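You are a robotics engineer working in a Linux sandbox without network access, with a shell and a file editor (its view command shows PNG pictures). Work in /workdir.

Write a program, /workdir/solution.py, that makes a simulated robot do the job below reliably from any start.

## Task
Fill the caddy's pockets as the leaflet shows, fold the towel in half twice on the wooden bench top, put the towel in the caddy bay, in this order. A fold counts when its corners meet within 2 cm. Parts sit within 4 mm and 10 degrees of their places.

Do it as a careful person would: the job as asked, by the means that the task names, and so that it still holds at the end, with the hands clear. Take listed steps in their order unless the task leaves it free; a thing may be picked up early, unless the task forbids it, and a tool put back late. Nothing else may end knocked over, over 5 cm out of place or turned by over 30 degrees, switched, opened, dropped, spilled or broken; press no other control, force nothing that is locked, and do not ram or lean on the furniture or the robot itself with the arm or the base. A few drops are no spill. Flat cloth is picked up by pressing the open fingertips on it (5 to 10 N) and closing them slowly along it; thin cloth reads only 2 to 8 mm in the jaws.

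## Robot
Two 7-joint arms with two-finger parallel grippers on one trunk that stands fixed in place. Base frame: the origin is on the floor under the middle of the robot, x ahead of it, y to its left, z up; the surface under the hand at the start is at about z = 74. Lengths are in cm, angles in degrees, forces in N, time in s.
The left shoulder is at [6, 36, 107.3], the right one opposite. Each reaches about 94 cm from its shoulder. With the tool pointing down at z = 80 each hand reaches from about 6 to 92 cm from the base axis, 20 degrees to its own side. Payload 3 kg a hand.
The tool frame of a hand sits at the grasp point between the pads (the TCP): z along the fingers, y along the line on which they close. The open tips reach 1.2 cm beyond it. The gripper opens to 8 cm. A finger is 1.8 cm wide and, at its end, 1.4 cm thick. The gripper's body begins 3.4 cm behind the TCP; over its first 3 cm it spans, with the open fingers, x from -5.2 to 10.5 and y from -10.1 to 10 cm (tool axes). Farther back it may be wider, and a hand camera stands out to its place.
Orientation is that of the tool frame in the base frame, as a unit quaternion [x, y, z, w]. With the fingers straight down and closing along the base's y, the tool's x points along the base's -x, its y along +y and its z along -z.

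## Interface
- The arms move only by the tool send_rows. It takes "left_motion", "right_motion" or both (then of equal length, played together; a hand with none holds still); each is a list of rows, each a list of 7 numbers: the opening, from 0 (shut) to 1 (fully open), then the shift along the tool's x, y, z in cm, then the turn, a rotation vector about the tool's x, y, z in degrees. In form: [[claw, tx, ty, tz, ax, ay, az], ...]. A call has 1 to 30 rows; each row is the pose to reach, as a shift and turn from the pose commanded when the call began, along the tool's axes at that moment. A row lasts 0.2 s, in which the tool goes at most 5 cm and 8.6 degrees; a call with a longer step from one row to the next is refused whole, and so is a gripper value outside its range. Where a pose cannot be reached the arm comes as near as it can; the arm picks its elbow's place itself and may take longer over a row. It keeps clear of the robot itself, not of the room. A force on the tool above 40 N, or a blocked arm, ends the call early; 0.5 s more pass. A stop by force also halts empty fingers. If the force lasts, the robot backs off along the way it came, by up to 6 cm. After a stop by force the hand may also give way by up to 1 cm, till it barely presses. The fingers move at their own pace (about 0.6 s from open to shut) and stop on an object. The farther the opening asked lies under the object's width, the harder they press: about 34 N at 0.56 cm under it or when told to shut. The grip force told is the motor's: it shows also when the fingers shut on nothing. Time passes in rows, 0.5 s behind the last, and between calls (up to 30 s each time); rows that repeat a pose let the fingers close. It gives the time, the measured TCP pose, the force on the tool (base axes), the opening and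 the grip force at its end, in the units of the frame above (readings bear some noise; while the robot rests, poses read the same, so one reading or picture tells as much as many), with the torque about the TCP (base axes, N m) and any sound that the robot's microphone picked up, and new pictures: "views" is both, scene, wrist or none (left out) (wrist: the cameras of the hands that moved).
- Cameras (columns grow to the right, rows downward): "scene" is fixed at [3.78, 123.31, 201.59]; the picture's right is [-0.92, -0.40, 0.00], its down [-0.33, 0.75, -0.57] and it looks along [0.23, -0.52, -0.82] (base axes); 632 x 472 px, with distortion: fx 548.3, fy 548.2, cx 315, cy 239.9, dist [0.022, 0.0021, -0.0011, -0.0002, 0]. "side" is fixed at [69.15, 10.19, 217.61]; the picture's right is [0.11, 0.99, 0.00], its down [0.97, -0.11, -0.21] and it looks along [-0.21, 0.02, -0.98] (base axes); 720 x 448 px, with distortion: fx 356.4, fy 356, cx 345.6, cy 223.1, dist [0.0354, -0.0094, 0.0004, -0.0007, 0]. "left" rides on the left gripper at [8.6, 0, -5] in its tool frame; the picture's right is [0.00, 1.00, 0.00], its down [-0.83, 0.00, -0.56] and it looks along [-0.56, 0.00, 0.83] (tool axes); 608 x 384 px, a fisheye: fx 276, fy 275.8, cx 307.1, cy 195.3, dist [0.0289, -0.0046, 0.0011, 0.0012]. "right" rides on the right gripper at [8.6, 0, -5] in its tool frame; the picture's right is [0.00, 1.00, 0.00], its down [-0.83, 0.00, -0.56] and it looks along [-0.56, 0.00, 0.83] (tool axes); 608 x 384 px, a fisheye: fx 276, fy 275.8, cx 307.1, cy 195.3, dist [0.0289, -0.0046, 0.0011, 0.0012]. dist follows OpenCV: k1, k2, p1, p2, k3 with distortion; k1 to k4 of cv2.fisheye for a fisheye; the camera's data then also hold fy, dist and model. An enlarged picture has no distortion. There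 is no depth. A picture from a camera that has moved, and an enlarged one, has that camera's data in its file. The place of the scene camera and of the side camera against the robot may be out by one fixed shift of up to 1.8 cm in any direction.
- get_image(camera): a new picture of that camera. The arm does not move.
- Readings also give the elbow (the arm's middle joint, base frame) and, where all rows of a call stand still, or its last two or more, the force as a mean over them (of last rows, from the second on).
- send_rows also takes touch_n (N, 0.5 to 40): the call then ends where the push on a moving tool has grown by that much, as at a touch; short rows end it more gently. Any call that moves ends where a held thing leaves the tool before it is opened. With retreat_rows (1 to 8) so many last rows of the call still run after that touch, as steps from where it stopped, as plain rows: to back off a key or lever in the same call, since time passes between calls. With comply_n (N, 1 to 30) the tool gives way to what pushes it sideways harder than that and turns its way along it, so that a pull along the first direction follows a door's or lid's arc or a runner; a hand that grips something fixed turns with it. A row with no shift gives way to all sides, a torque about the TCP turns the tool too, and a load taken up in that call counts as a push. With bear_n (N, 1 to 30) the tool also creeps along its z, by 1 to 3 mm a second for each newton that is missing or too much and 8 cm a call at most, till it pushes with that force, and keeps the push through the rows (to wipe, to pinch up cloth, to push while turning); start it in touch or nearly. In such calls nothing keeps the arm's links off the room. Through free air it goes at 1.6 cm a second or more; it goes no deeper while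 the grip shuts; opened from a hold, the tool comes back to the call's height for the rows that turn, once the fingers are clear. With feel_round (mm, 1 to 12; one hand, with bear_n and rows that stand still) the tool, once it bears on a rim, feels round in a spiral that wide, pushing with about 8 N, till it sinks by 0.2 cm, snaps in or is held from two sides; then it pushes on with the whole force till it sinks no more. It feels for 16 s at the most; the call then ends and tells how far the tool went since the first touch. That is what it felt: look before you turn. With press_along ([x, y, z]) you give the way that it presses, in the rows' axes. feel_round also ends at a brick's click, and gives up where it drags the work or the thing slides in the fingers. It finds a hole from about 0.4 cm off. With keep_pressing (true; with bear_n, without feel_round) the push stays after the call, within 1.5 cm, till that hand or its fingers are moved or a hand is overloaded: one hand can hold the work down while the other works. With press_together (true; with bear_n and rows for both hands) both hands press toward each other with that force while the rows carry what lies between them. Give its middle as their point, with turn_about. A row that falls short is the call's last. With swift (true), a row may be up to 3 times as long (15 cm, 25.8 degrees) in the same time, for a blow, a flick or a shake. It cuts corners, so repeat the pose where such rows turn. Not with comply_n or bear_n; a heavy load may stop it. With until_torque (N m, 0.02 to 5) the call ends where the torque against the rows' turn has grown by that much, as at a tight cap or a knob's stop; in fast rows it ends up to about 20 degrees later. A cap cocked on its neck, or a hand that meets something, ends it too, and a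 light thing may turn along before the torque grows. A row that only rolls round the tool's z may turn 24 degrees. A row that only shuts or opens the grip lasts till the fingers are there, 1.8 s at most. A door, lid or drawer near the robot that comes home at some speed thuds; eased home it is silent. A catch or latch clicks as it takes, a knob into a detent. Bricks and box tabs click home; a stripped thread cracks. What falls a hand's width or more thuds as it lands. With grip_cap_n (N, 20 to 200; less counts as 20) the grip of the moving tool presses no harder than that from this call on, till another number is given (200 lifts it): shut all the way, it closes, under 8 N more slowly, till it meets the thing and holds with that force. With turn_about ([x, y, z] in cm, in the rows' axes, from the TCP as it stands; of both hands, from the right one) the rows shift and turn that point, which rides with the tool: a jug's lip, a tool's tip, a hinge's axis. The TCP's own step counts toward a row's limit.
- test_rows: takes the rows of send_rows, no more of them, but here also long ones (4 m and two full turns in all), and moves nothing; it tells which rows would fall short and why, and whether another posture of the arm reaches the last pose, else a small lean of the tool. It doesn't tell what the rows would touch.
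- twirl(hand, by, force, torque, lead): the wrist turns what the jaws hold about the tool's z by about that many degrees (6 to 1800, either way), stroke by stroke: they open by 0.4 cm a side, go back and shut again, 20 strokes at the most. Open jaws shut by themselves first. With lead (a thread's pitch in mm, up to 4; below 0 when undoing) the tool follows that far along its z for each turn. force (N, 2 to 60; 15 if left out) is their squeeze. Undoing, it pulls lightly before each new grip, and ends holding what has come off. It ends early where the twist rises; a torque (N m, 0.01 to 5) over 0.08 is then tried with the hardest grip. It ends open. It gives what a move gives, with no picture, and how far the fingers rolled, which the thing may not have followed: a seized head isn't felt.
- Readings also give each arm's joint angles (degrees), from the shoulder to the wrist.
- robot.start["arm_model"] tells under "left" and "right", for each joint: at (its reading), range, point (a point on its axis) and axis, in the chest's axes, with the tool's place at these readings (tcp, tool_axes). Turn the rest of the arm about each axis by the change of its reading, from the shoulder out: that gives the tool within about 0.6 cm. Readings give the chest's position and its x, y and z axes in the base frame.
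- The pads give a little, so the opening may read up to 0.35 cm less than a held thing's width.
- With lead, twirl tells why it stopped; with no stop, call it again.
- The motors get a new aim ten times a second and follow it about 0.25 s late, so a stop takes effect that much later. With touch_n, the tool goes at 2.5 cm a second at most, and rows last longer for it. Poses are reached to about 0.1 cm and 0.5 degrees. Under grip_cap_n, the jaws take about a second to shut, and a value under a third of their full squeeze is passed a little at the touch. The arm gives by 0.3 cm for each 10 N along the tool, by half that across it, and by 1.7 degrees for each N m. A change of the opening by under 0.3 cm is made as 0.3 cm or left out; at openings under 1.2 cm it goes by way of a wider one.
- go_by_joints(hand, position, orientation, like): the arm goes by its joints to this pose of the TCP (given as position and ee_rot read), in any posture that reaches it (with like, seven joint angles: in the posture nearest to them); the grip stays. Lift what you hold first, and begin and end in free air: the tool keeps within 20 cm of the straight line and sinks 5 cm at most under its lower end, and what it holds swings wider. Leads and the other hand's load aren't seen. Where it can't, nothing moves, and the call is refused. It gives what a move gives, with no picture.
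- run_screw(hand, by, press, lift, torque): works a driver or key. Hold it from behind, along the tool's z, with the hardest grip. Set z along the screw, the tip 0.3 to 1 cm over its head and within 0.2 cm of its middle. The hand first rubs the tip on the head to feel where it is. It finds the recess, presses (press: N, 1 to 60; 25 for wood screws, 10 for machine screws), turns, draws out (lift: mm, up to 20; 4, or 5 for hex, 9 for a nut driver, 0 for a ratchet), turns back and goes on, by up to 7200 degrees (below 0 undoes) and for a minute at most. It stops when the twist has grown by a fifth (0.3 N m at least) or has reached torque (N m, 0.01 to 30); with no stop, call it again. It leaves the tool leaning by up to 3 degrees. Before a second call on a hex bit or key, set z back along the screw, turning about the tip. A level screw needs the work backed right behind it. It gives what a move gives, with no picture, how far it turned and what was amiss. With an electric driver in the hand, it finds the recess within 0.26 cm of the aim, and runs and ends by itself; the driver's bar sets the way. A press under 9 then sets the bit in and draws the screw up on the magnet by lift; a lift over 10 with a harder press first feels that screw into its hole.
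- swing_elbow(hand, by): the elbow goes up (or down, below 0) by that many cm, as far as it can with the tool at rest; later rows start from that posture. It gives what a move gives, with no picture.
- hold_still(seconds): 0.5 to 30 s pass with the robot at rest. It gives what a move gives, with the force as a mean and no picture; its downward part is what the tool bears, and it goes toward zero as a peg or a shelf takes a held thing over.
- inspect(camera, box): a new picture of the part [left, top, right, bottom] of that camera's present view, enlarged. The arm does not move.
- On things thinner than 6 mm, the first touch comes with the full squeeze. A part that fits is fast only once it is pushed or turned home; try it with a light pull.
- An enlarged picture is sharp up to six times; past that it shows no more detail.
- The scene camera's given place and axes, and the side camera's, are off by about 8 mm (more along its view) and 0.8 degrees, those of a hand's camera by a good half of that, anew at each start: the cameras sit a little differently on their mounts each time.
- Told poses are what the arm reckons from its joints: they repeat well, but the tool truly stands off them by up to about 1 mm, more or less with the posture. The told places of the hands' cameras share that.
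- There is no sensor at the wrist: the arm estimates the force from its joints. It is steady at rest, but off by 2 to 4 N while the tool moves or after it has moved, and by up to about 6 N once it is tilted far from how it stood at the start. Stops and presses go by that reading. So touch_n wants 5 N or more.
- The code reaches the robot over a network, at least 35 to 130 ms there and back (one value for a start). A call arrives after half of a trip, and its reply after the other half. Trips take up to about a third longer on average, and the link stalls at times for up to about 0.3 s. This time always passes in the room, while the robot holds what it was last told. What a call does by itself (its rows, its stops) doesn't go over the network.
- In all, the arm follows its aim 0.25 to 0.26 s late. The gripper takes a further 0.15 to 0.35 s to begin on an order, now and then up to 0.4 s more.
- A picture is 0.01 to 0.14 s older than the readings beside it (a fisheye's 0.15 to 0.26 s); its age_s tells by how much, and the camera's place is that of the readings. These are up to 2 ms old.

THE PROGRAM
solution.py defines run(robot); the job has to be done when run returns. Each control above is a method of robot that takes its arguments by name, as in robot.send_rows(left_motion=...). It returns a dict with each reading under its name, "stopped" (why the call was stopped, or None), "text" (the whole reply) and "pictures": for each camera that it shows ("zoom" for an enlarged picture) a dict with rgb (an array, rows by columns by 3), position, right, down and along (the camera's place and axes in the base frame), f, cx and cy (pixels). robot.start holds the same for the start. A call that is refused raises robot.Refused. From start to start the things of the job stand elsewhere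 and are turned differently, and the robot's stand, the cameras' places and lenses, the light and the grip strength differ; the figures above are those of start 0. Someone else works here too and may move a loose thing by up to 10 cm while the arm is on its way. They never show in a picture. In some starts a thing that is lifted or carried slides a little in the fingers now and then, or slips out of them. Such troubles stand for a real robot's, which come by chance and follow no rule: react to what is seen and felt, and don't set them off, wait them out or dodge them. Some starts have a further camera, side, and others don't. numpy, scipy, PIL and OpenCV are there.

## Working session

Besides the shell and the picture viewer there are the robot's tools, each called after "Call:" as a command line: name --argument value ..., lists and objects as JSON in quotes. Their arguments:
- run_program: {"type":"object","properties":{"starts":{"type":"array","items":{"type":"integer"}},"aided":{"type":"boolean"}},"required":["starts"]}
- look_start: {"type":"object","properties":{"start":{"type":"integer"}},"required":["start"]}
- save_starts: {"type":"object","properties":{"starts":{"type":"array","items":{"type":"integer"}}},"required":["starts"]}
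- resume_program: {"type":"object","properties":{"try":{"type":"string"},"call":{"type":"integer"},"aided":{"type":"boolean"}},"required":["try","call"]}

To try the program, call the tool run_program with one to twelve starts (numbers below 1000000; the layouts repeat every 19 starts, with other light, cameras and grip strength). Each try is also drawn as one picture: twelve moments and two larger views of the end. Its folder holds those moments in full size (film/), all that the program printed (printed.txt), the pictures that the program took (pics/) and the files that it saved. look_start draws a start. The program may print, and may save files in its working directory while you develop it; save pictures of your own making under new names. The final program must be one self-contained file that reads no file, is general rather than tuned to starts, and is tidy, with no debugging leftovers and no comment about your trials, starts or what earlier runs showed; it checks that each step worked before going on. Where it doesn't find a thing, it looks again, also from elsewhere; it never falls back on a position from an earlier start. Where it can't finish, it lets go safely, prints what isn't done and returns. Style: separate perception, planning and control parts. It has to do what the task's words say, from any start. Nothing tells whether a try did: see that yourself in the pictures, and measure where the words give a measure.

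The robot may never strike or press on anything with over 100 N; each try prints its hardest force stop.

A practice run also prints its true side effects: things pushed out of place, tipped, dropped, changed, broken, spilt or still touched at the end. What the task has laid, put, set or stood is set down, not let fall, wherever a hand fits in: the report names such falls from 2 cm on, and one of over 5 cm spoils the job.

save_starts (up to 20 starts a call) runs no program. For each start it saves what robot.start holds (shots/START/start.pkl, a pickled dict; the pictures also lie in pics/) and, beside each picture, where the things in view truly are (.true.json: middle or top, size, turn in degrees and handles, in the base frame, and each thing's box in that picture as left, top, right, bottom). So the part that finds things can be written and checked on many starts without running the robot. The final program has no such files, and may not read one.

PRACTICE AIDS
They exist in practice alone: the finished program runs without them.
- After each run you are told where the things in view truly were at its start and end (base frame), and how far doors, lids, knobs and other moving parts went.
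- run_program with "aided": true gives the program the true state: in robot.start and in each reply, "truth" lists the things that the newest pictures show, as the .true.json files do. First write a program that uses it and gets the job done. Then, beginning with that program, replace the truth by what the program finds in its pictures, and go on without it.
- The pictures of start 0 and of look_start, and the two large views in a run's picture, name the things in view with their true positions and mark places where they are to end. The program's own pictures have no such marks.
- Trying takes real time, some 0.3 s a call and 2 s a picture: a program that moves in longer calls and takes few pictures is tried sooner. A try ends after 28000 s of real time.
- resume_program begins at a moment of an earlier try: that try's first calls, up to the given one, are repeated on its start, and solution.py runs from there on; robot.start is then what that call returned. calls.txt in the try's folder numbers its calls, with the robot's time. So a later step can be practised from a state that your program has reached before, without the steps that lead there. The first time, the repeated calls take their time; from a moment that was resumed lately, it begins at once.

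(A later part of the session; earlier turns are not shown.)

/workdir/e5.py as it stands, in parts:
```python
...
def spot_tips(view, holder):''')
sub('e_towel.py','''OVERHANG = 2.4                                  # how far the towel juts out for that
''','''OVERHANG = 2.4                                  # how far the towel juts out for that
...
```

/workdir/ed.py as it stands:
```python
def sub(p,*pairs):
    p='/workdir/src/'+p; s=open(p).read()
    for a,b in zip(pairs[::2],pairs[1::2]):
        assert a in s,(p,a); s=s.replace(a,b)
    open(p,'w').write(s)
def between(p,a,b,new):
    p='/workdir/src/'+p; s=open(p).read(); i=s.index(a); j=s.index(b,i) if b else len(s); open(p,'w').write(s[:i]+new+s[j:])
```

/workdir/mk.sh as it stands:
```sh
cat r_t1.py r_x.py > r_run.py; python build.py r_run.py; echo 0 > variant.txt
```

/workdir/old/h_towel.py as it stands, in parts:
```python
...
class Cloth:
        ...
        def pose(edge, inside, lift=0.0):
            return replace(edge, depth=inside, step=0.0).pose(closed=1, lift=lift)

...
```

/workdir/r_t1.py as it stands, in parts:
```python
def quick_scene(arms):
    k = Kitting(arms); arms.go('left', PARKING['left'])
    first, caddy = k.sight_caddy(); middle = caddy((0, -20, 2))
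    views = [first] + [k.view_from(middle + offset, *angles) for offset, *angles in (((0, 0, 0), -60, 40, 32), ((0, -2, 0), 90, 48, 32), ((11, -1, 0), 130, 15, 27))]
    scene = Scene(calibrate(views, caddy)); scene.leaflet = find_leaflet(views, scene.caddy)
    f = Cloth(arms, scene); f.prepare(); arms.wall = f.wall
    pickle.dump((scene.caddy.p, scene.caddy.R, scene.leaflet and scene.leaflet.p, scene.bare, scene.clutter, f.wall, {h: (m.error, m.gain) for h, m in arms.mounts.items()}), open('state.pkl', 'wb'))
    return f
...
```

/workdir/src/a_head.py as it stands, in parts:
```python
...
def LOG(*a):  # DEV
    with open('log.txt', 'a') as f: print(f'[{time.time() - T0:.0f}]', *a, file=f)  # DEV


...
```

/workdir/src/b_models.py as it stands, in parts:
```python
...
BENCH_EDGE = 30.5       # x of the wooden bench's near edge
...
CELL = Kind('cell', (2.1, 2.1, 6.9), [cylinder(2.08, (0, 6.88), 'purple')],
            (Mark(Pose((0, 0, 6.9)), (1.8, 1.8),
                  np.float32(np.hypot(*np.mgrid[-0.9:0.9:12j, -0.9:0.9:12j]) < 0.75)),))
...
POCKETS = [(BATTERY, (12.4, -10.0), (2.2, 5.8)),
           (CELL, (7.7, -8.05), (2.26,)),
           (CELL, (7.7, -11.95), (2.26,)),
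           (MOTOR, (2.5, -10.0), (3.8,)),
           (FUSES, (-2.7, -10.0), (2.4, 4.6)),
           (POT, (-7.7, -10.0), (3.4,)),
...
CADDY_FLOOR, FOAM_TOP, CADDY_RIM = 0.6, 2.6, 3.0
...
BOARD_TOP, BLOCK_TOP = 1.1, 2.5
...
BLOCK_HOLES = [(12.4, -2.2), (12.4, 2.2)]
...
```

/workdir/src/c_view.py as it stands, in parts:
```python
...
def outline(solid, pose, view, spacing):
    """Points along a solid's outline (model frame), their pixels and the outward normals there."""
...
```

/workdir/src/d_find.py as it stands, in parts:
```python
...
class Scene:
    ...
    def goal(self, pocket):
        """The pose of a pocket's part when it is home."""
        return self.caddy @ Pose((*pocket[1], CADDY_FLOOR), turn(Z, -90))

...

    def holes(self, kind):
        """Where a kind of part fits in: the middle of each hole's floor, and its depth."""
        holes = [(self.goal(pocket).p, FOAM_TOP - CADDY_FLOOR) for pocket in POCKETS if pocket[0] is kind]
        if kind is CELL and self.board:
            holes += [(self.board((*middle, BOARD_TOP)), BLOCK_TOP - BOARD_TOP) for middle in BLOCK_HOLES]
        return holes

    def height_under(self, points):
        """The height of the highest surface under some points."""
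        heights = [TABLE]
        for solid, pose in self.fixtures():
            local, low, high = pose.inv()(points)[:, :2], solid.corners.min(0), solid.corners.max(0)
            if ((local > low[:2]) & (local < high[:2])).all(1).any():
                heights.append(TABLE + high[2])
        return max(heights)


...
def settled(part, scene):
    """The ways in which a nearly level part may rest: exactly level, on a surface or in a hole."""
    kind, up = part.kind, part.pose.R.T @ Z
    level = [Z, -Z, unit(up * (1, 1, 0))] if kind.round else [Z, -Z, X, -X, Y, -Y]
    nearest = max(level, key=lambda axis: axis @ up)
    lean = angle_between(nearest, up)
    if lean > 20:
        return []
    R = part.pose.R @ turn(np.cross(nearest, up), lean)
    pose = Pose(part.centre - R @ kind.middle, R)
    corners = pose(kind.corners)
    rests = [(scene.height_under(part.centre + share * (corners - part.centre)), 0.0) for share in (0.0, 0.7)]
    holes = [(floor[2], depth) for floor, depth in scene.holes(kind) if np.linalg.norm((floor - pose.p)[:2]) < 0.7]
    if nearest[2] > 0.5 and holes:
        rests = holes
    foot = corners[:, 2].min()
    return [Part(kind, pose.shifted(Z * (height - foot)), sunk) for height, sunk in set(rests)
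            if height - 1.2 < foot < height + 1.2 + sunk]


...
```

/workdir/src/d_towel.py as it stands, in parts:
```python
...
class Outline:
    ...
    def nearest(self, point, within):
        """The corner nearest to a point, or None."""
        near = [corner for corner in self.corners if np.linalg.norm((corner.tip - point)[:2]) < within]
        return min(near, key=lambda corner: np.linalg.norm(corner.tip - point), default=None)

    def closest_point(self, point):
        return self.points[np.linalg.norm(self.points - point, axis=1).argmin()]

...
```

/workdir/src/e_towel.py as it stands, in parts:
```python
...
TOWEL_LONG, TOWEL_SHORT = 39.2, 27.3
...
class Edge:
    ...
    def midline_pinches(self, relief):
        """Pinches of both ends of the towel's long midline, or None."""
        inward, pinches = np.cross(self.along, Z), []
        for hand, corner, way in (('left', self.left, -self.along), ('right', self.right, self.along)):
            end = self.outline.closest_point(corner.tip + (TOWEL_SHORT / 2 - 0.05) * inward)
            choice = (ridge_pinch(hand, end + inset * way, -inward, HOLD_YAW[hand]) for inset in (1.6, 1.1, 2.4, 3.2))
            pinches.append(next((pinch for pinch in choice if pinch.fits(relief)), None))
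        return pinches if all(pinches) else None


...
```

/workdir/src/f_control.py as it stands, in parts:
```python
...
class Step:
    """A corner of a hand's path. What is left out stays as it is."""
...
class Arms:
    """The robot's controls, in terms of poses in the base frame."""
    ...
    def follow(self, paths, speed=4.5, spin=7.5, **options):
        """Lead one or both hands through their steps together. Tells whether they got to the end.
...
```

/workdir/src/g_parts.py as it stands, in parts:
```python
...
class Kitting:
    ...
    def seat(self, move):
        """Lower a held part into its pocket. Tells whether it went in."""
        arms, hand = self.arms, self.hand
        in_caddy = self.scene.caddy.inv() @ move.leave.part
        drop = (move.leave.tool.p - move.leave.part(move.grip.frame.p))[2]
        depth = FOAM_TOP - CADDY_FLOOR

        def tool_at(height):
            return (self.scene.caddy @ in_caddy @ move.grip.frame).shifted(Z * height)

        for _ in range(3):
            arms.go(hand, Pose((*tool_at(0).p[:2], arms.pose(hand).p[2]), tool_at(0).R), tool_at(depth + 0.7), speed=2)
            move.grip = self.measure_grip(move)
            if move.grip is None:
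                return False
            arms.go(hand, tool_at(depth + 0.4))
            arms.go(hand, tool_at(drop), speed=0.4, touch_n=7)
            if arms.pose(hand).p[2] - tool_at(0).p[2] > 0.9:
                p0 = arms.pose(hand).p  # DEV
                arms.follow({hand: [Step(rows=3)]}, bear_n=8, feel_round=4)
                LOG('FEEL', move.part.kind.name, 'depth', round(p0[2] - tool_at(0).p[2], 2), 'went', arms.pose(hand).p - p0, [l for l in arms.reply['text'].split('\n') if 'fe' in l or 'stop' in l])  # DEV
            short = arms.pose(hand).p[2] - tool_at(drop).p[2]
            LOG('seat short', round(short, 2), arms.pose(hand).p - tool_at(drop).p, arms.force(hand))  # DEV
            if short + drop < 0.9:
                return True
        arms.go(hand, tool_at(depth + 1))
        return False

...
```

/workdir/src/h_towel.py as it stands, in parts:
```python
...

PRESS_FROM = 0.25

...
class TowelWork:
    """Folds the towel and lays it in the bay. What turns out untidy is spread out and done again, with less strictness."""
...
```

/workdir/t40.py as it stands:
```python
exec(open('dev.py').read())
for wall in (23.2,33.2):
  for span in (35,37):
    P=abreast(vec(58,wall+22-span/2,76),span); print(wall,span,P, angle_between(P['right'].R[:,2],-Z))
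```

```bash
cd /workdir && cat > e6.py <<'E'
from ed import *
between('d_find.py','    def holes(self, kind):','    def height_under','''    def holes_at(self, point, kind):
        """The holes in which a kind of part may stand at a point: the height of each one's floor, and its depth."""
        holes = [(self.goal(pocket).p, FOAM_TOP - CADDY_FLOOR, 0.7) for pocket in POCKETS if pocket[0] is kind]
        if kind is CELL and self.board:
            holes += [(self.board((*middle, BOARD_TOP)), BLOCK_TOP - BOARD_TOP, 1.6) for middle in BLOCK_HOLES]
        return [(floor[2], depth) for floor, depth, slack in holes if np.linalg.norm((floor - point)[:2]) < slack]

''')
sub('d_find.py','''    holes = [(floor[2], depth) for floor, depth in scene.holes(kind) if np.linalg.norm((floor - pose.p)[:2]) < 0.7]
    if nearest[2] > 0.5 and holes:
        rests = holes
''','''    if nearest[2] > 0.5:
        rests = scene.holes_at(pose.p, kind) or rests
''')
sub('g_parts.py','''            if arms.pose(hand).p[2] - tool_at(0).p[2] > 0.9:
                p0 = arms.pose(hand).p  # DEV
                arms.follow({hand: [Step(rows=3)]}, bear_n=8, feel_round=4)
''','''            height = arms.pose(hand).p[2] - tool_at(0).p[2]
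            if height > 0.9:
                p0 = arms.pose(hand).p  # DEV
                on_the_rim = {'feel_round': 4} if height > depth - 0.65 else {}
                arms.follow({hand: [Step(rows=3 if on_the_rim else 10)]}, bear_n=8, **on_the_rim)
''')
E
python e6.py
cp r_x.py r_x101.py
cat > r_x.py <<'E'
N = int(os.getcwd().split('start')[-1]) if 'start' in os.getcwd() else 0
def HOOK(kind, w, thing=None): pass
def run(robot):
    arms = Arms(robot)
    try:
        cloth = quick_scene(arms); cloth.cap = 400
        LOG('RESULT', TowelWork(cloth).run(), arms.reply['time_s'])
    except Stuck as reason: LOG('STUCK', reason)
    except Exception: LOG(__import__('traceback').format_exc())
E
sed -i 's/^PRESS_FROM = 0.25/PRESS_FROM = -9/' src/h_towel.py; sh mk.sh; python -c "import solution"; python t40.py
```

```text
2685 lines
23.2 35 {'left': <[58.  62.7 76. ] yaw 90.0 z [ 0. -0. -1.]>, 'right': <[58.  27.7 76. ] yaw -89.5 z [ 0.12  0.15 -0.98]>} 11.000000000728885
23.2 37 {'left': <[58.  63.7 76. ] yaw 90.0 z [ 0. -0. -1.]>, 'right': <[58.  26.7 76. ] yaw -89.7 z [ 0.09  0.11 -0.99]>} 8.000000000953873
33.2 35 {'left': <[53.5 72.7 76. ] yaw 90.0 z [ 0. -0. -1.]>, 'right': <[53.5 37.7 76. ] yaw -83.5 z [ 0.33  0.52 -0.79]>} 38.00000000029756
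33.2 37 {'left': <[55.  73.7 76. ] yaw 90.0 z [ 0. -0. -1.]>, 'right': <[55.  36.7 76. ] yaw -83.4 z [ 0.34  0.51 -0.79]>} 38.00000000029553
```

```bash
cd /workdir && grep -n "^BENCH_EDGE\|BENCH_EDGE =" src/*.py; python - <<'E'
from ed import *
sub('e_towel.py','''            end = self.outline.closest_point(corner.tip + (TOWEL_SHORT / 2 - 0.05) * inward)
''','''            droop = 0.3 * max(BENCH_EDGE - corner.tip[0], 0)
            end = self.outline.closest_point(corner.tip + (TOWEL_SHORT / 2 - 0.05 - droop) * inward)
''')
E
sh mk.sh; python -c "import solution"
```

```text
src/b_models.py:8:BENCH_EDGE = 30.5       # x of the wooden bench's near edge
2686 lines
```

Call:
run_program --starts '[1016,1035,1054,1011,1018,1025,1009,1014,1017,1019,1022,1023]' --aided true

```text
start 1016: the program ran to its end; ended at 441 s after 249 calls; force stops 0; side effects: shop towel is still touched; picture: runs/102_start1016/film.png
truly, at the start (base frame, cm): spare servo middle [42.7, -3.2, 77.2], turned -90.0 degrees; grease pot middle [53.1, -3.2, 77.6], turned -90.0 degrees; fuse case middle [38.1, -3.2, 77.3], turned -90.0 degrees; spare motor middle [47.7, -3.2, 78.5], turned -90.0 degrees; purple cell middle [54.4, 3.9, 77.5], turned 73.0 degrees; purple cell middle [49.1, -11.2, 75.0], turned -1.0 degrees; battery pack middle [68.1, -12.8, 75.0], turned -156.0 degrees; towel middle [52.2, 48.5, 76.1], its own corners [[57.4, 46.6, 74.1], [57.3, 59.9, 77.2], [48.6, 55.7, 74.1], [42.9, 38.4, 74.1]], 27% lying open; wooden bench top top [67.5, 47.0, 74.0], turned 90.0 degrees; caddy bay top [50.5, 23.0, 74.6], turned -90.0 degrees; spares board middle [50.5, -3.2, 75.2], turned -90.0 degrees; pit caddy middle [50.5, 19.0, 75.5], turned -90.0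 degrees; pit kit leaflet middle [79.4, 30.6, 87.3], turned -93.0 degrees
truly, at the end (base frame, cm): spare servo middle [42.7, -3.2, 77.2], turned -90.0 degrees; grease pot middle [53.1, -3.2, 77.6], turned -90.0 degrees; fuse case middle [38.1, -3.2, 77.3], turned -90.0 degrees; spare motor middle [47.7, -3.2, 78.5], turned -90.0 degrees; purple cell middle [54.4, 3.9, 77.5], turned 73.0 degrees; purple cell middle [49.1, -11.2, 75.0], turned -1.0 degrees; battery pack middle [68.1, -12.8, 75.0], turned -156.0 degrees; towel middle [54.4, 48.9, 74.9], its own corners [[59.2, 70.6, 74.2], [39.6, 56.9, 74.1], [59.0, 26.4, 80.4], [41.7, 39.8, 74.5]], 54% lying open; wooden bench top top [67.5, 47.0, 74.0], turned 90.0 degrees; caddy bay top [50.5, 23.0, 74.6], turned -90.0 degrees; pit caddy middle [50.5, 19.0, 75.5], turned -90.0 degrees; team t-shirt middle [78.5, 70.8, 76.6], its own corners (two of the hem, then the upper outer ends) [[84.0, 73.1, 74.6], [81.4, 68.5, 74.2], [77.6, 74.2, 74.1], [78.6, 56.2, 74.7]], the middle of its top edge [74.5, 67.0, 74.2], 20% lying open; pit kit leaflet middle [79.4, 30.6, 87.3], turned -93.0 degrees; folded team t-shirt middle [48.9, 87.7, 77.1], turned -89.0 degrees; folded team t-shirt middle [49.8, 88.2, 75.0], turned -91.0 degrees; spares board middle [50.5, -3.2, 75.2], turned -90.0 degrees

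start 1035: the program ran to its end; ended at 437 s after 254 calls; force stops 0; side effects: none; picture: runs/102_start1035/film.png
truly, at the start (base frame, cm): spare servo middle [42.7, -3.2, 77.2], turned -90.0 degrees; grease pot middle [53.1, -3.2, 77.6], turned -90.0 degrees; fuse case middle [38.1, -3.2, 77.3], turned -90.0 degrees; spare motor middle [47.7, -3.2, 78.5], turned -90.0 degrees; purple cell middle [54.4, 3.9, 77.5], turned 73.0 degrees; purple cell middle [49.1, -11.2, 75.0], turned -1.0 degrees; battery pack middle [68.1, -12.8, 75.0], turned -156.0 degrees; towel middle [52.3, 48.5, 76.1], its own corners [[57.5, 46.5, 74.1], [57.4, 59.9, 77.2], [48.6, 55.7, 74.1], [42.9, 38.4, 74.1]], 27% lying open; wooden bench top top [67.5, 47.0, 74.0], turned 90.0 degrees; caddy bay top [50.5, 23.0, 74.6], turned -90.0 degrees; spares board middle [50.5, -3.2, 75.2], turned -90.0 degrees; pit caddy middle [50.5, 19.0, 75.5], turned -90.0 degrees; pit kit leaflet middle [79.4, 30.6, 87.3], turned -93.0 degrees; folded team t-shirt middle [49.0, 87.7, 77.1], turned -89.0 degrees
truly, at the end (base frame, cm): spare servo middle [42.7, -3.2, 77.2], turned -90.0 degrees; grease pot middle [53.1, -3.2, 77.6], turned -90.0 degrees; fuse case middle [38.1, -3.2, 77.3], turned -90.0 degrees; spare motor middle [47.7, -3.2, 78.5], turned -90.0 degrees; purple cell middle [54.4, 3.9, 77.5], turned 73.0 degrees; purple cell middle [49.1, -11.2, 75.0], turned -1.0 degrees; battery pack middle [68.1, -12.8, 75.0], turned -156.0 degrees; towel middle [49.1, 55.1, 74.2], its own corners [[36.3, 74.9, 74.4], [55.5, 72.5, 74.2], [57.6, 35.3, 74.7], [36.6, 36.3, 74.9]], 83% lying open; wooden bench top top [67.5, 47.0, 74.0], turned 90.0 degrees; caddy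 bay top [50.5, 23.0, 74.6], turned -90.0 degrees; folded team t-shirt middle [49.0, 87.7, 77.1], turned -89.0 degrees; folded team t-shirt middle [49.8, 88.2, 75.0], turned -91.0 degrees; spares board middle [50.5, -3.2, 75.2], turned -90.0 degrees; pit caddy middle [50.5, 19.0, 75.5], turned -90.0 degrees; processor module middle [57.1, -42.8, 76.4], turned -90.0 degrees; cube relay middle [62.7, -41.2, 76.9], turned -90.0 degrees

start 1054: the program ran to its end; ended at 445 s after 256 calls; force stops 0; side effects: none; picture: runs/102_start1054/film.png
truly, at the start (base frame, cm): spare servo middle [42.7, -3.2, 77.2], turned -90.0 degrees; grease pot middle [53.1, -3.2, 77.6], turned -90.0 degrees; fuse case middle [38.1, -3.2, 77.3], turned -90.0 degrees; spare motor middle [47.7, -3.2, 78.5], turned -90.0 degrees; purple cell middle [54.4, 3.9, 77.5], turned 73.0 degrees; purple cell middle [49.1, -11.2, 75.0], turned -1.0 degrees; battery pack middle [68.1, -12.8, 75.0], turned -156.0 degrees; towel middle [52.2, 48.5, 76.1], its own corners [[57.4, 46.6, 74.1], [57.3, 59.9, 77.2], [48.6, 55.7, 74.1], [42.9, 38.4, 74.1]], 27% lying open; wooden bench top top [67.5, 47.0, 74.0], turned 90.0 degrees; caddy bay top [50.5, 23.0, 74.6], turned -90.0 degrees; spares board middle [50.5, -3.2, 75.2], turned -90.0 degrees; pit caddy middle [50.5, 19.0, 75.5], turned -90.0 degrees; pit kit leaflet middle [79.4, 30.6, 87.3], turned -93.0 degrees
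truly, at the end (base frame, cm): spare servo middle [42.7, -3.2, 77.2], turned -90.0 degrees; grease pot middle [53.1, -3.2, 77.6], turned -90.0 degrees; fuse case middle [38.1, -3.2, 77.3], turned -90.0 degrees; spare motor middle [47.7, -3.2, 78.5], turned -90.0 degrees; purple cell middle [54.4, 3.9, 77.5], turned 73.0 degrees; purple cell middle [49.1, -11.2, 75.0], turned -1.0 degrees; battery pack middle [68.1, -12.8, 75.0], turned -156.0 degrees; towel middle [42.7, 55.3, 74.6], its own corners [[30.7, 73.5, 74.3], [52.7, 69.4, 74.3], [52.8, 38.3, 74.4], [33.0, 35.8, 75.0]], 74% lying open; wooden bench top top [67.5, 47.0, 74.0], turned 90.0 degrees; caddy bay top [50.5, 23.0, 74.6], turned -90.0 degrees; folded team t-shirt middle [48.9, 87.7, 77.1], turned -89.0 degrees; folded team t-shirt middle [49.8, 88.2, 75.0], turned -91.0 degrees; spares board middle [50.5, -3.2, 75.2], turned -90.0 degrees; pit caddy middle [50.5, 19.0, 75.5], turned -90.0 degrees; processor module middle [57.1, -42.8, 76.4], turned -90.0 degrees; cube relay middle [62.7, -41.1, 76.9], turned -90.0 degrees

start 1011: the program ran to its end; ended at 451 s after 200 calls; force stops 0; side effects: none; picture: runs/102_start1011/film.png
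truly, at the start (base frame, cm): spare servo middle [42.7, -13.2, 77.2], turned -90.0 degrees; grease pot middle [53.5, -16.1, 77.6], turned -141.0 degrees; fuse case middle [36.0, -17.2, 77.3], turned 131.0 degrees; spare motor middle [47.7, -13.2, 78.5], turned -90.0 degrees; purple cell middle [47.2, -21.6, 75.0], turned -176.0 degrees; purple cell middle [69.8, -12.9, 75.1], turned -91.0 degrees; battery pack middle [58.9, -16.4, 78.7], turned 81.0 degrees; towel middle [50.9, 35.7, 75.7], its own corners [[56.0, 35.6, 74.1], [56.3, 45.2, 77.2], [48.8, 45.8, 74.1], [41.6, 23.5, 74.1]], 30% lying open; wooden bench top top [67.5, 37.0, 74.0], turned 90.0 degrees; caddy bay top [50.5, 12.9, 74.6], turned -90.0 degrees; spares board middle [50.5, -13.2, 75.2], turned -90.0 degrees; pit caddy middle [50.5, 9.0, 75.5], turned -90.0 degrees; cube relay middle [62.7, -51.2, 76.9], turned -90.0 degrees; driver module middle [68.3, -51.4, 76.6], turned -90.0 degrees; processor module middle [57.1, -52.8, 76.4], turned -90.0 degrees; green fuse middle [73.9, -50.8, 76.7], turned -90.0 degrees
truly, at the end (base frame, cm): spare servo middle [42.7, -13.2, 77.2], turned -90.0 degrees; grease pot middle [53.5, -16.1, 77.6], turned -141.0 degrees; fuse case middle [36.0, -17.2, 77.3], turned 131.0 degrees; spare motor middle [47.7, -13.2, 78.5], turned -90.0 degrees; purple cell middle [47.2, -21.6, 75.0], turned -176.0 degrees; purple cell middle [69.8, -12.9, 75.1], turned -91.0 degrees; battery pack middle [58.9, -16.4, 78.7], turned 81.0 degrees; towel middle [49.0, 12.8, 74.9], its own corners [[59.0, 7.3, 75.1], [58.8, 6.7, 74.7], [58.5, 7.6, 75.2], [59.0, 8.1, 75.2]], 27% lying open; wooden bench top top [67.5, 37.0, 74.0], turned 90.0 degrees; caddy bay top [50.5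, 12.9, 74.6], turned -90.0 degrees; pit caddy middle [50.5, 9.0, 75.5], turned -90.0 degrees; spares board middle [50.5, -13.2, 75.2], turned -90.0 degrees; pit kit leaflet middle [80.3, 20.8, 87.3], turned -99.0 degrees; processor module middle [57.1, -52.8, 76.4], turned -90.0 degrees; cube relay middle [62.7, -51.2, 76.9], turned -90.0 degrees

start 1018: the program ran to its end; ended at 435 s after 226 calls; force stops 0; side effects: none; picture: runs/102_start1018/film.png
truly, at the start (base frame, cm): spare servo middle [42.5, -15.3, 77.2], turned -111.0 degrees; grease pot middle [53.1, -13.2, 77.6], turned -90.0 degrees; fuse case middle [36.4, -11.2, 77.3], turned 123.0 degrees; spare motor middle [49.6, -23.7, 75.8], turned 175.0 degrees; purple cell middle [62.9, -11.0, 78.6], turned -90.0 degrees; purple cell middle [48.1, -9.1, 78.6], turned -145.0 degrees; battery pack middle [58.0, -13.2, 78.7], turned -90.0 degrees; towel middle [52.4, 38.2, 76.0], its own corners [[57.0, 38.3, 74.1], [63.3, 45.2, 76.3], [51.5, 47.0, 76.0], [42.3, 31.0, 74.1]], 28% lying open; wooden bench top top [67.5, 37.0, 74.0], turned 90.0 degrees; caddy bay top [50.5, 12.9, 74.6], turned -90.0 degrees; spares board middle [50.5, -13.2, 75.2], turned -90.0 degrees; pit caddy middle [50.5, 9.0, 75.5], turned -90.0 degrees; pit kit leaflet middle [79.0, 23.9, 87.3], turned -86.0 degrees; cube relay middle [62.7, -51.2, 76.9], turned -90.0 degrees; driver module middle [68.3, -51.4, 76.6], turned -90.0 degrees; processor module middle [57.1, -52.8, 76.4], turned -90.0 degrees
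truly, at the end (base frame, cm): spare servo middle [42.5, -15.3, 77.2], turned -111.0 degrees; grease pot middle [53.1, -13.2, 77.6], turned -90.0 degrees; fuse case middle [36.4, -11.2, 77.3], turned 123.0 degrees; spare motor middle [49.6, -23.7, 75.8], turned 175.0 degrees; purple cell middle [62.9, -11.0, 78.6], turned -90.0 degrees; purple cell middle [48.1, -9.1, 78.6], turned -145.0 degrees; battery pack middle [58.0, -13.2, 78.7], turned -90.0 degrees; towel middle [48.1, 45.2, 74.2], its own corners [[61.3, 64.5, 74.1], [34.4, 64.5, 74.1], [36.5, 24.8, 74.1], [60.7, 26.2, 74.1]], 93% lying open; wooden bench top top [67.5, 37.0, 74.0], turned 90.0 degrees; caddy bay top [50.5, 12.9, 74.6], turned -90.0 degrees; folded team t-shirt middle [49.0, 77.7, 77.1], turned -89.0 degrees; folded team t-shirt middle [49.8, 78.2, 75.0], turned -91.0 degrees; spares board middle [50.5, -13.2, 75.2], turned -90.0 degrees; pit caddy middle [50.5, 9.0, 75.5], turned -90.0 degrees; cube relay middle [62.7, -51.2, 76.9], turned -90.0 degrees

start 1025: the program ran to its end; ended at 403 s after 197 calls; force stops 1, the hardest at 40 N; side effects: none; picture: runs/102_start1025/film.png
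truly, at the start (base frame, cm): spare servo middle [38.5, -6.9, 76.4], turned 180.0 degrees; grease pot middle [52.3, -10.2, 77.6], turned 83.0 degrees; fuse case middle [32.2, -19.6, 75.1], turned -22.0 degrees; spare motor middle [44.7, -15.4, 78.5], turned -124.0 degrees; purple cell middle [52.6, -16.9, 78.6], turned -178.0 degrees; purple cell middle [62.6, -15.6, 78.6], turned -91.0 degrees; battery pack middle [57.7, -13.3, 78.7], turned -91.0 degrees; towel middle [47.5, 39.1, 76.0], its own corners [[52.8, 39.3, 74.1], [51.1, 50.3, 74.1], [41.3, 51.1, 74.1], [38.8, 31.1, 74.1]], 29% lying open; wooden bench top top [67.5, 37.0, 74.0], turned 90.0 degrees; caddy bay top [50.5, 13.0, 74.6], turned -90.0 degrees; spares board middle [50.2, -13.3, 75.2], turned -91.0 degrees; pit caddy middle [50.5, 9.0, 75.5], turned -90.0 degrees; pit kit leaflet middle [81.4, 23.0, 87.3], turned -91.0 degrees
truly, at the end (base frame, cm): spare servo middle [38.5, -6.9, 76.4], turned 180.0 degrees; grease pot middle [52.3, -10.2, 77.6], turned 83.0 degrees; fuse case middle [32.2, -19.6, 75.1], turned -22.0 degrees; spare motor middle [44.7, -15.4, 78.5], turned -124.0 degrees; purple cell middle [52.6, -16.9, 78.6], turned -178.0 degrees; purple cell middle [62.6, -15.6, 78.6], turned -91.0 degrees; battery pack middle [57.7, -13.3, 78.7], turned -91.0 degrees; towel middle [44.7, 55.7, 74.4], its own corners [[34.8, 61.5, 74.2], [35.3, 61.7, 74.1], [35.7, 61.7, 74.5], [34.8, 61.1, 74.4]], 26% lying open; wooden bench top top [67.5, 37.0, 74.0], turned 90.0 degrees; caddy bay top [50.5, 13.0, 74.6], turned -90.0 degrees; folded team t-shirt middle [49.0, 77.7, 77.1], turned -89.0 degrees; folded team t-shirt middle [49.8, 78.2, 75.0], turned -91.0 degrees; spares board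 middle [50.2, -13.3, 75.2], turned -91.0 degrees; pit caddy middle [50.5, 9.0, 75.5], turned -90.0 degrees; processor module middle [57.1, -52.8, 76.4], turned -90.0 degrees; cube relay middle [62.7, -51.2, 76.9], turned -90.0 degrees

start 1009: the program ran to its end; ended at 394 s after 178 calls; force stops 0; side effects: none; picture: runs/102_start1009/film.png
truly, at the start (base frame, cm): spare servo middle [44.0, -21.8, 75.0], turned -19.0 degrees; grease pot middle [56.8, -9.5, 77.6], turned 35.0 degrees; fuse case middle [36.4, -13.7, 77.3], turned 28.0 degrees; spare motor middle [47.7, -13.2, 78.5], turned -90.0 degrees; purple cell middle [62.9, -11.0, 78.6], turned -90.0 degrees; purple cell middle [62.9, -15.4, 78.6], turned -90.0 degrees; battery pack middle [54.8, -17.6, 78.7], turned -174.0 degrees; towel middle [52.2, 44.2, 75.9], its own corners [[57.3, 44.0, 74.1], [56.6, 54.1, 74.1], [54.0, 54.0, 74.1], [40.0, 39.6, 74.1]], 32% lying open; wooden bench top top [67.5, 37.0, 74.0], turned 90.0 degrees; caddy bay top [50.5, 12.9, 74.6], turned -90.0 degrees; processor module middle [57.1, -52.8, 76.4], turned -90.0 degrees; cube relay middle [62.7, -57.4, 76.9], turned -90.0 degrees; cube relay middle [62.7, -51.2, 76.9], turned -90.0 degrees; module board middle [65.5, -57.3, 75.0], turned -90.0 degrees; driver module middle [68.3, -57.4, 76.6], turned -90.0 degrees; driver module middle [68.3, -51.4, 76.6], turned -90.0 degrees
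truly, at the end (base frame, cm): spare servo middle [44.0, -21.8, 75.0], turned -19.0 degrees; grease pot middle [56.8, -9.5, 77.6], turned 35.0 degrees; fuse case middle [36.4, -13.7, 77.3], turned 28.0 degrees; spare motor middle [47.7, -13.2, 78.5], turned -90.0 degrees; purple cell middle [62.9, -11.0, 78.6], turned -90.0 degrees; purple cell middle [62.9, -15.4, 78.6], turned -90.0 degrees; battery pack middle [54.8, -17.6, 78.7], turned -174.0 degrees; towel middle [50.0, 12.8, 75.0], its own corners [[59.4, 6.7, 74.7], [60.0, 8.0, 75.1], [60.4, 7.5, 75.6], [59.5, 7.4, 76.1]], 27% lying open; wooden bench top top [67.5, 37.0, 74.0], turned 90.0 degrees; caddy bay top [50.5, 12.9, 74.6], turned -90.0 degrees; pit caddy middle [50.5, 9.0, 75.5], turned -90.0 degrees; pit kit leaflet middle [79.1, 20.9, 87.3], turned -94.0 degrees; spares board middle [50.5, -13.2, 75.2], turned -90.0 degrees; processor module middle [57.1, -52.8, 76.4], turned -90.0 degrees; cube relay middle [62.7, -51.2, 76.9], turned -90.0 degrees

start 1014: the program ran to its end; ended at 445 s after 245 calls; force stops 1, the hardest at 40 N; side effects: shop towel is still touched; picture: runs/102_start1014/film.png
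truly, at the start (base frame, cm): spare servo middle [42.7, -13.2, 77.2], turned -90.0 degrees; grease pot middle [53.1, -13.2, 77.6], turned -90.0 degrees; fuse case middle [32.6, -18.9, 75.1], turned 84.0 degrees; spare motor middle [36.4, -9.1, 78.5], turned 101.0 degrees; purple cell middle [62.9, -11.0, 78.6], turned -90.0 degrees; purple cell middle [67.8, -24.7, 75.0], turned 66.0 degrees; battery pack middle [59.1, -13.4, 78.7], turned -90.0 degrees; towel middle [51.6, 42.7, 75.9], its own corners [[55.8, 40.5, 74.1], [55.6, 52.7, 74.1], [52.4, 51.8, 74.1], [41.0, 37.0, 74.1]], 29% lying open; wooden bench top top [67.5, 37.0, 74.0], turned 90.0 degrees; caddy bay top [50.5, 12.9, 74.6], turned -90.0 degrees; spares board middle [50.5, -13.2, 75.2], turned -90.0 degrees; pit caddy middle [50.5, 9.0, 75.5], turned -90.0 degrees; pit kit leaflet middle [81.6, 22.0, 87.3], turned -81.0 degrees
truly, at the end (base frame, cm): spare servo middle [42.7, -13.2, 77.2], turned -90.0 degrees; grease pot middle [53.1, -13.2, 77.6], turned -90.0 degrees; fuse case middle [32.6, -18.9, 75.1], turned 84.0 degrees; spare motor middle [36.4, -9.1, 78.5], turned 101.0 degrees; purple cell middle [62.9, -11.0, 78.6], turned -90.0 degrees; purple cell middle [67.8, -24.7, 75.0], turned 66.0 degrees; battery pack middle [59.1, -13.4, 78.7], turned -90.0 degrees; towel middle [53.9, 37.5, 75.1], its own corners [[41.8, 27.7, 74.1], [57.7, 14.1, 77.2], [38.7, 47.1, 74.1], [59.7, 59.5, 75.8]], 55% lying open; wooden bench top top [67.5, 37.0, 74.0], turned 90.0 degrees; caddy bay top [50.5, 12.9, 74.6], turned -90.0 degrees; pit caddy middle [50.5, 9.0, 75.5], turned -90.0 degrees; team t-shirt middle [78.5, 60.8, 76.6], its own corners (two of the hem, then the upper outer ends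) [[84.0, 63.1, 74.6], [81.4, 58.4, 74.2], [77.6, 64.2, 74.1], [78.7, 46.2, 74.7]], the middle of its top edge [74.5, 57.0, 74.2], 20% lying open; folded team t-shirt middle [49.0, 77.7, 77.1], turned -89.0 degrees; folded team t-shirt middle [49.8, 78.2, 75.0], turned -91.0 degrees; pit kit leaflet middle [81.6, 22.0, 87.3], turned -81.0 degrees; spares board middle [50.5, -13.2, 75.2], turned -90.0 degrees

start 1017: the program ran to its end; ended at 401 s after 225 calls; force stops 0; side effects: none; picture: runs/102_start1017/film.png
truly, at the start (base frame, cm): spare servo middle [43.5, -20.9, 75.0], turned 11.0 degrees; grease pot middle [55.8, -21.7, 75.6], turned -1.0 degrees; fuse case middle [36.2, -15.5, 77.3], turned 76.0 degrees; spare motor middle [47.7, -13.2, 78.5], turned -90.0 degrees; purple cell middle [51.6, -6.1, 77.5], turned -112.0 degrees; purple cell middle [62.9, -15.4, 78.6], turned -90.0 degrees; battery pack middle [58.0, -13.2, 78.7], turned -90.0 degrees; towel middle [47.7, 41.5, 76.1], its own corners [[51.8, 41.7, 74.1], [51.8, 52.9, 74.1], [53.7, 45.0, 77.9], [45.4, 34.4, 75.9]], 24% lying open; wooden bench top top [67.5, 37.0, 74.0], turned 90.0 degrees; caddy bay top [50.5, 13.0, 74.6], turned -90.0 degrees; spares board middle [50.5, -13.2, 75.2], turned -90.0 degrees; pit caddy middle [50.5, 9.1, 75.5], turned -90.0 degrees; pit kit leaflet middle [83.1, 22.3, 87.3], turned -98.0 degrees
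truly, at the end (base frame, cm): spare servo middle [43.5, -20.9, 75.0], turned 11.0 degrees; grease pot middle [55.8, -21.7, 75.6], turned -1.0 degrees; fuse case middle [36.2, -15.5, 77.3], turned 76.0 degrees; spare motor middle [47.7, -13.2, 78.5], turned -90.0 degrees; purple cell middle [51.6, -6.1, 77.5], turned -112.0 degrees; purple cell middle [62.9, -15.4, 78.6], turned -90.0 degrees; battery pack middle [58.0, -13.2, 78.7], turned -90.0 degrees; towel middle [52.9, 45.0, 74.4], its own corners [[54.9, 64.8, 74.8], [37.3, 60.8, 74.1], [48.5, 23.4, 74.1], [60.6, 29.9, 74.3]], 71% lying open; wooden bench top top [67.5, 37.0, 74.0], turned 90.0 degrees; caddy bay top [50.5, 13.0, 74.6], turned -90.0 degrees; folded team t-shirt middle [48.7, 77.9, 77.1], turned -89.0 degrees; folded team t-shirt middle [49.7, 78.3, 75.0], turned -91.0 degrees; spares board middle [50.5, -13.2, 75.2], turned -90.0 degrees; pit caddy middle [50.5, 9.1, 75.5], turned -90.0 degrees; processor module middle [57.1, -52.8, 76.4], turned -90.0 degrees; cube relay middle [62.7, -51.1, 76.9], turned -90.0 degrees

start 1019: the program ran to its end; ended at 367 s after 167 calls; force stops 2, the hardest at 40 N; side effects: none; picture: runs/102_start1019/film.png
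truly, at the start (base frame, cm): spare servo middle [39.8, -6.8, 76.4], turned -180.0 degrees; grease pot middle [53.1, -13.2, 77.6], turned -90.0 degrees; fuse case middle [35.8, -16.2, 77.3], turned 150.0 degrees; spare motor middle [42.5, -14.8, 78.5], turned -131.0 degrees; purple cell middle [62.9, -11.0, 78.6], turned -90.0 degrees; purple cell middle [62.9, -15.4, 78.6], turned -90.0 degrees; battery pack middle [58.0, -13.2, 78.7], turned -90.0 degrees; towel middle [48.8, 39.6, 76.0], its own corners [[53.9, 40.0, 74.1], [57.4, 47.2, 76.4], [52.7, 42.4, 78.2], [37.4, 31.2, 74.1]], 25% lying open; wooden bench top top [67.5, 37.0, 74.0], turned 90.0 degrees; caddy bay top [50.5, 13.0, 74.6], turned -90.0 degrees; spares board middle [50.5, -13.2, 75.2], turned -90.0 degrees; pit kit leaflet middle [79.9, 21.7, 87.3], turned -88.0 degrees; pit caddy middle [50.5, 9.0, 75.5], turned -90.0 degrees
truly, at the end (base frame, cm): spare servo middle [39.8, -6.8, 76.4], turned -180.0 degrees; grease pot middle [53.1, -13.2, 77.6], turned -90.0 degrees; fuse case middle [35.8, -16.2, 77.3], turned 150.0 degrees; spare motor middle [42.5, -14.8, 78.5], turned -131.0 degrees; purple cell middle [62.9, -11.0, 78.6], turned -90.0 degrees; purple cell middle [62.9, -15.4, 78.6], turned -90.0 degrees; battery pack middle [58.0, -13.2, 78.7], turned -90.0 degrees; towel middle [49.9, 13.2, 74.9], its own corners [[59.4, 7.2, 75.6], [59.7, 7.4, 75.5], [59.4, 7.4, 75.3], [59.4, 6.9, 75.3]], 26% lying open; wooden bench top top [67.5, 37.0, 74.0], turned 90.0 degrees; caddy bay top [50.5, 13.0, 74.6], turned -90.0 degrees; pit caddy middle [50.5, 9.0, 75.5], turned -90.0 degrees; pit kit leaflet middle [79.9, 21.7, 87.3], turned -88.0 degrees; spares board middle [50.5,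 -13.2, 75.2], turned -90.0 degrees; processor module middle [57.1, -52.8, 76.4], turned -90.0 degrees; cube relay middle [62.7, -51.1, 76.9], turned -90.0 degrees

start 1022: the program ran to its end; ended at 412 s after 193 calls; force stops 1, the hardest at 40 N; side effects: none; picture: runs/102_start1022/film.png
truly, at the start (base frame, cm): spare servo middle [42.0, -15.2, 77.2], turned 78.0 degrees; grease pot middle [53.1, -13.2, 77.6], turned -90.0 degrees; fuse case middle [35.4, -19.8, 76.8], turned -119.0 degrees; spare motor middle [47.7, -13.2, 78.5], turned -90.0 degrees; purple cell middle [37.4, -9.1, 78.6], turned -129.0 degrees; purple cell middle [62.9, -15.4, 78.6], turned -90.0 degrees; battery pack middle [58.0, -13.2, 78.7], turned -90.0 degrees; towel middle [54.5, 44.0, 76.0], its own corners [[58.8, 43.9, 74.1], [58.8, 53.7, 77.3], [55.2, 56.3, 74.1], [43.0, 34.8, 74.1]], 31% lying open; wooden bench top top [67.5, 37.0, 74.0], turned 90.0 degrees; caddy bay top [50.5, 12.9, 74.6], turned -90.0 degrees; spares board middle [50.5, -13.2, 75.2], turned -90.0 degrees; pit kit leaflet middle [83.6, 21.5, 87.3], turned -94.0 degrees; pit caddy middle [50.5, 9.0, 75.5], turned -90.0 degrees; team t-shirt middle [78.5, 60.8, 76.6], its own corners (two of the hem, then the upper outer ends) [[84.0, 63.1, 74.6], [81.4, 58.4, 74.2], [77.6, 64.2, 74.1], [78.7, 46.2, 74.7]], the middle of its top edge [74.5, 57.0, 74.2], 20% lying open
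truly, at the end (base frame, cm): spare servo middle [42.0, -15.2, 77.2], turned 78.0 degrees; grease pot middle [53.1, -13.2, 77.6], turned -90.0 degrees; fuse case middle [35.4, -19.8, 76.8], turned -119.0 degrees; spare motor middle [47.7, -13.2, 78.5], turned -90.0 degrees; purple cell middle [37.4, -9.1, 78.6], turned -129.0 degrees; purple cell middle [62.9, -15.4, 78.6], turned -90.0 degrees; battery pack middle [58.0, -13.2, 78.7], turned -90.0 degrees; towel middle [48.6, 12.8, 75.0], its own corners [[58.5, 7.0, 74.9], [58.7, 7.5, 75.5], [57.8, 6.8, 74.7], [58.6, 7.5, 74.9]], 26% lying open; wooden bench top top [67.5, 37.0, 74.0], turned 90.0 degrees; caddy bay top [50.5, 12.9, 74.6], turned -90.0 degrees; pit caddy middle [50.5, 9.0, 75.5], turned -90.0 degrees; spares board middle [50.5, -13.2, 75.2], turned -90.0 degrees; pit kit leaflet middle [83.6, 21.5, 87.3], turned -94.0 degrees; processor module middle [57.1, -52.8, 76.4], turned -90.0 degrees; cube relay middle [62.7, -51.2, 76.9], turned -90.0 degrees

start 1023: the program ran to its end; ended at 406 s after 179 calls; force stops 2, the hardest at 40 N; side effects: none; picture: runs/102_start1023/film.png
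truly, at the start (base frame, cm): spare servo middle [42.7, -13.2, 77.2], turned -90.0 degrees; grease pot middle [53.1, -13.2, 77.6], turned -90.0 degrees; fuse case middle [36.6, -11.4, 77.3], turned 65.0 degrees; spare motor middle [47.1, -15.7, 78.5], turned 93.0 degrees; purple cell middle [62.9, -11.0, 78.6], turned -90.0 degrees; purple cell middle [55.2, -21.2, 75.0], turned 1.0 degrees; battery pack middle [53.0, -9.0, 78.7], turned -176.0 degrees; towel middle [46.1, 39.3, 76.0], its own corners [[50.5, 39.7, 74.1], [49.5, 50.4, 74.1], [42.7, 51.4, 74.1], [37.3, 29.9, 74.2]], 28% lying open; wooden bench top top [67.5, 37.0, 74.0], turned 90.0 degrees; caddy bay top [50.5, 13.0, 74.6], turned -90.0 degrees; spares board middle [50.5, -13.2, 75.2], turned -90.0 degrees; pit caddy middle [50.5, 9.0, 75.5], turned -90.0 degrees; pit kit leaflet middle [81.2, 23.6, 87.3], turned -86.0 degrees
truly, at the end (base frame, cm): spare servo middle [42.7, -13.2, 77.2], turned -90.0 degrees; grease pot middle [53.1, -13.2, 77.6], turned -90.0 degrees; fuse case middle [36.6, -11.4, 77.3], turned 65.0 degrees; spare motor middle [47.1, -15.7, 78.5], turned 93.0 degrees; purple cell middle [62.9, -11.0, 78.6], turned -90.0 degrees; purple cell middle [55.2, -21.2, 75.0], turned 1.0 degrees; battery pack middle [53.0, -9.0, 78.7], turned -176.0 degrees; towel middle [48.5, 12.6, 74.9], its own corners [[58.5, 7.1, 75.4], [58.8, 7.3, 75.3], [58.2, 7.4, 75.0], [58.1, 7.1, 74.7]], 26% lying open; wooden bench top top [67.5, 37.0, 74.0], turned 90.0 degrees; caddy bay top [50.5, 13.0, 74.6], turned -90.0 degrees; pit caddy middle [50.5, 9.0, 75.5], turned -90.0 degrees; spares board middle [50.5, -13.2, 75.2], turned -90.0 degrees; pit kit leaflet middle [81.2, 23.6, 87.3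], turned -86.0 degrees; processor module middle [57.1, -52.8, 76.4], turned -90.0 degrees; cube relay middle [62.7, -51.1, 76.9], turned -90.0 degrees
```

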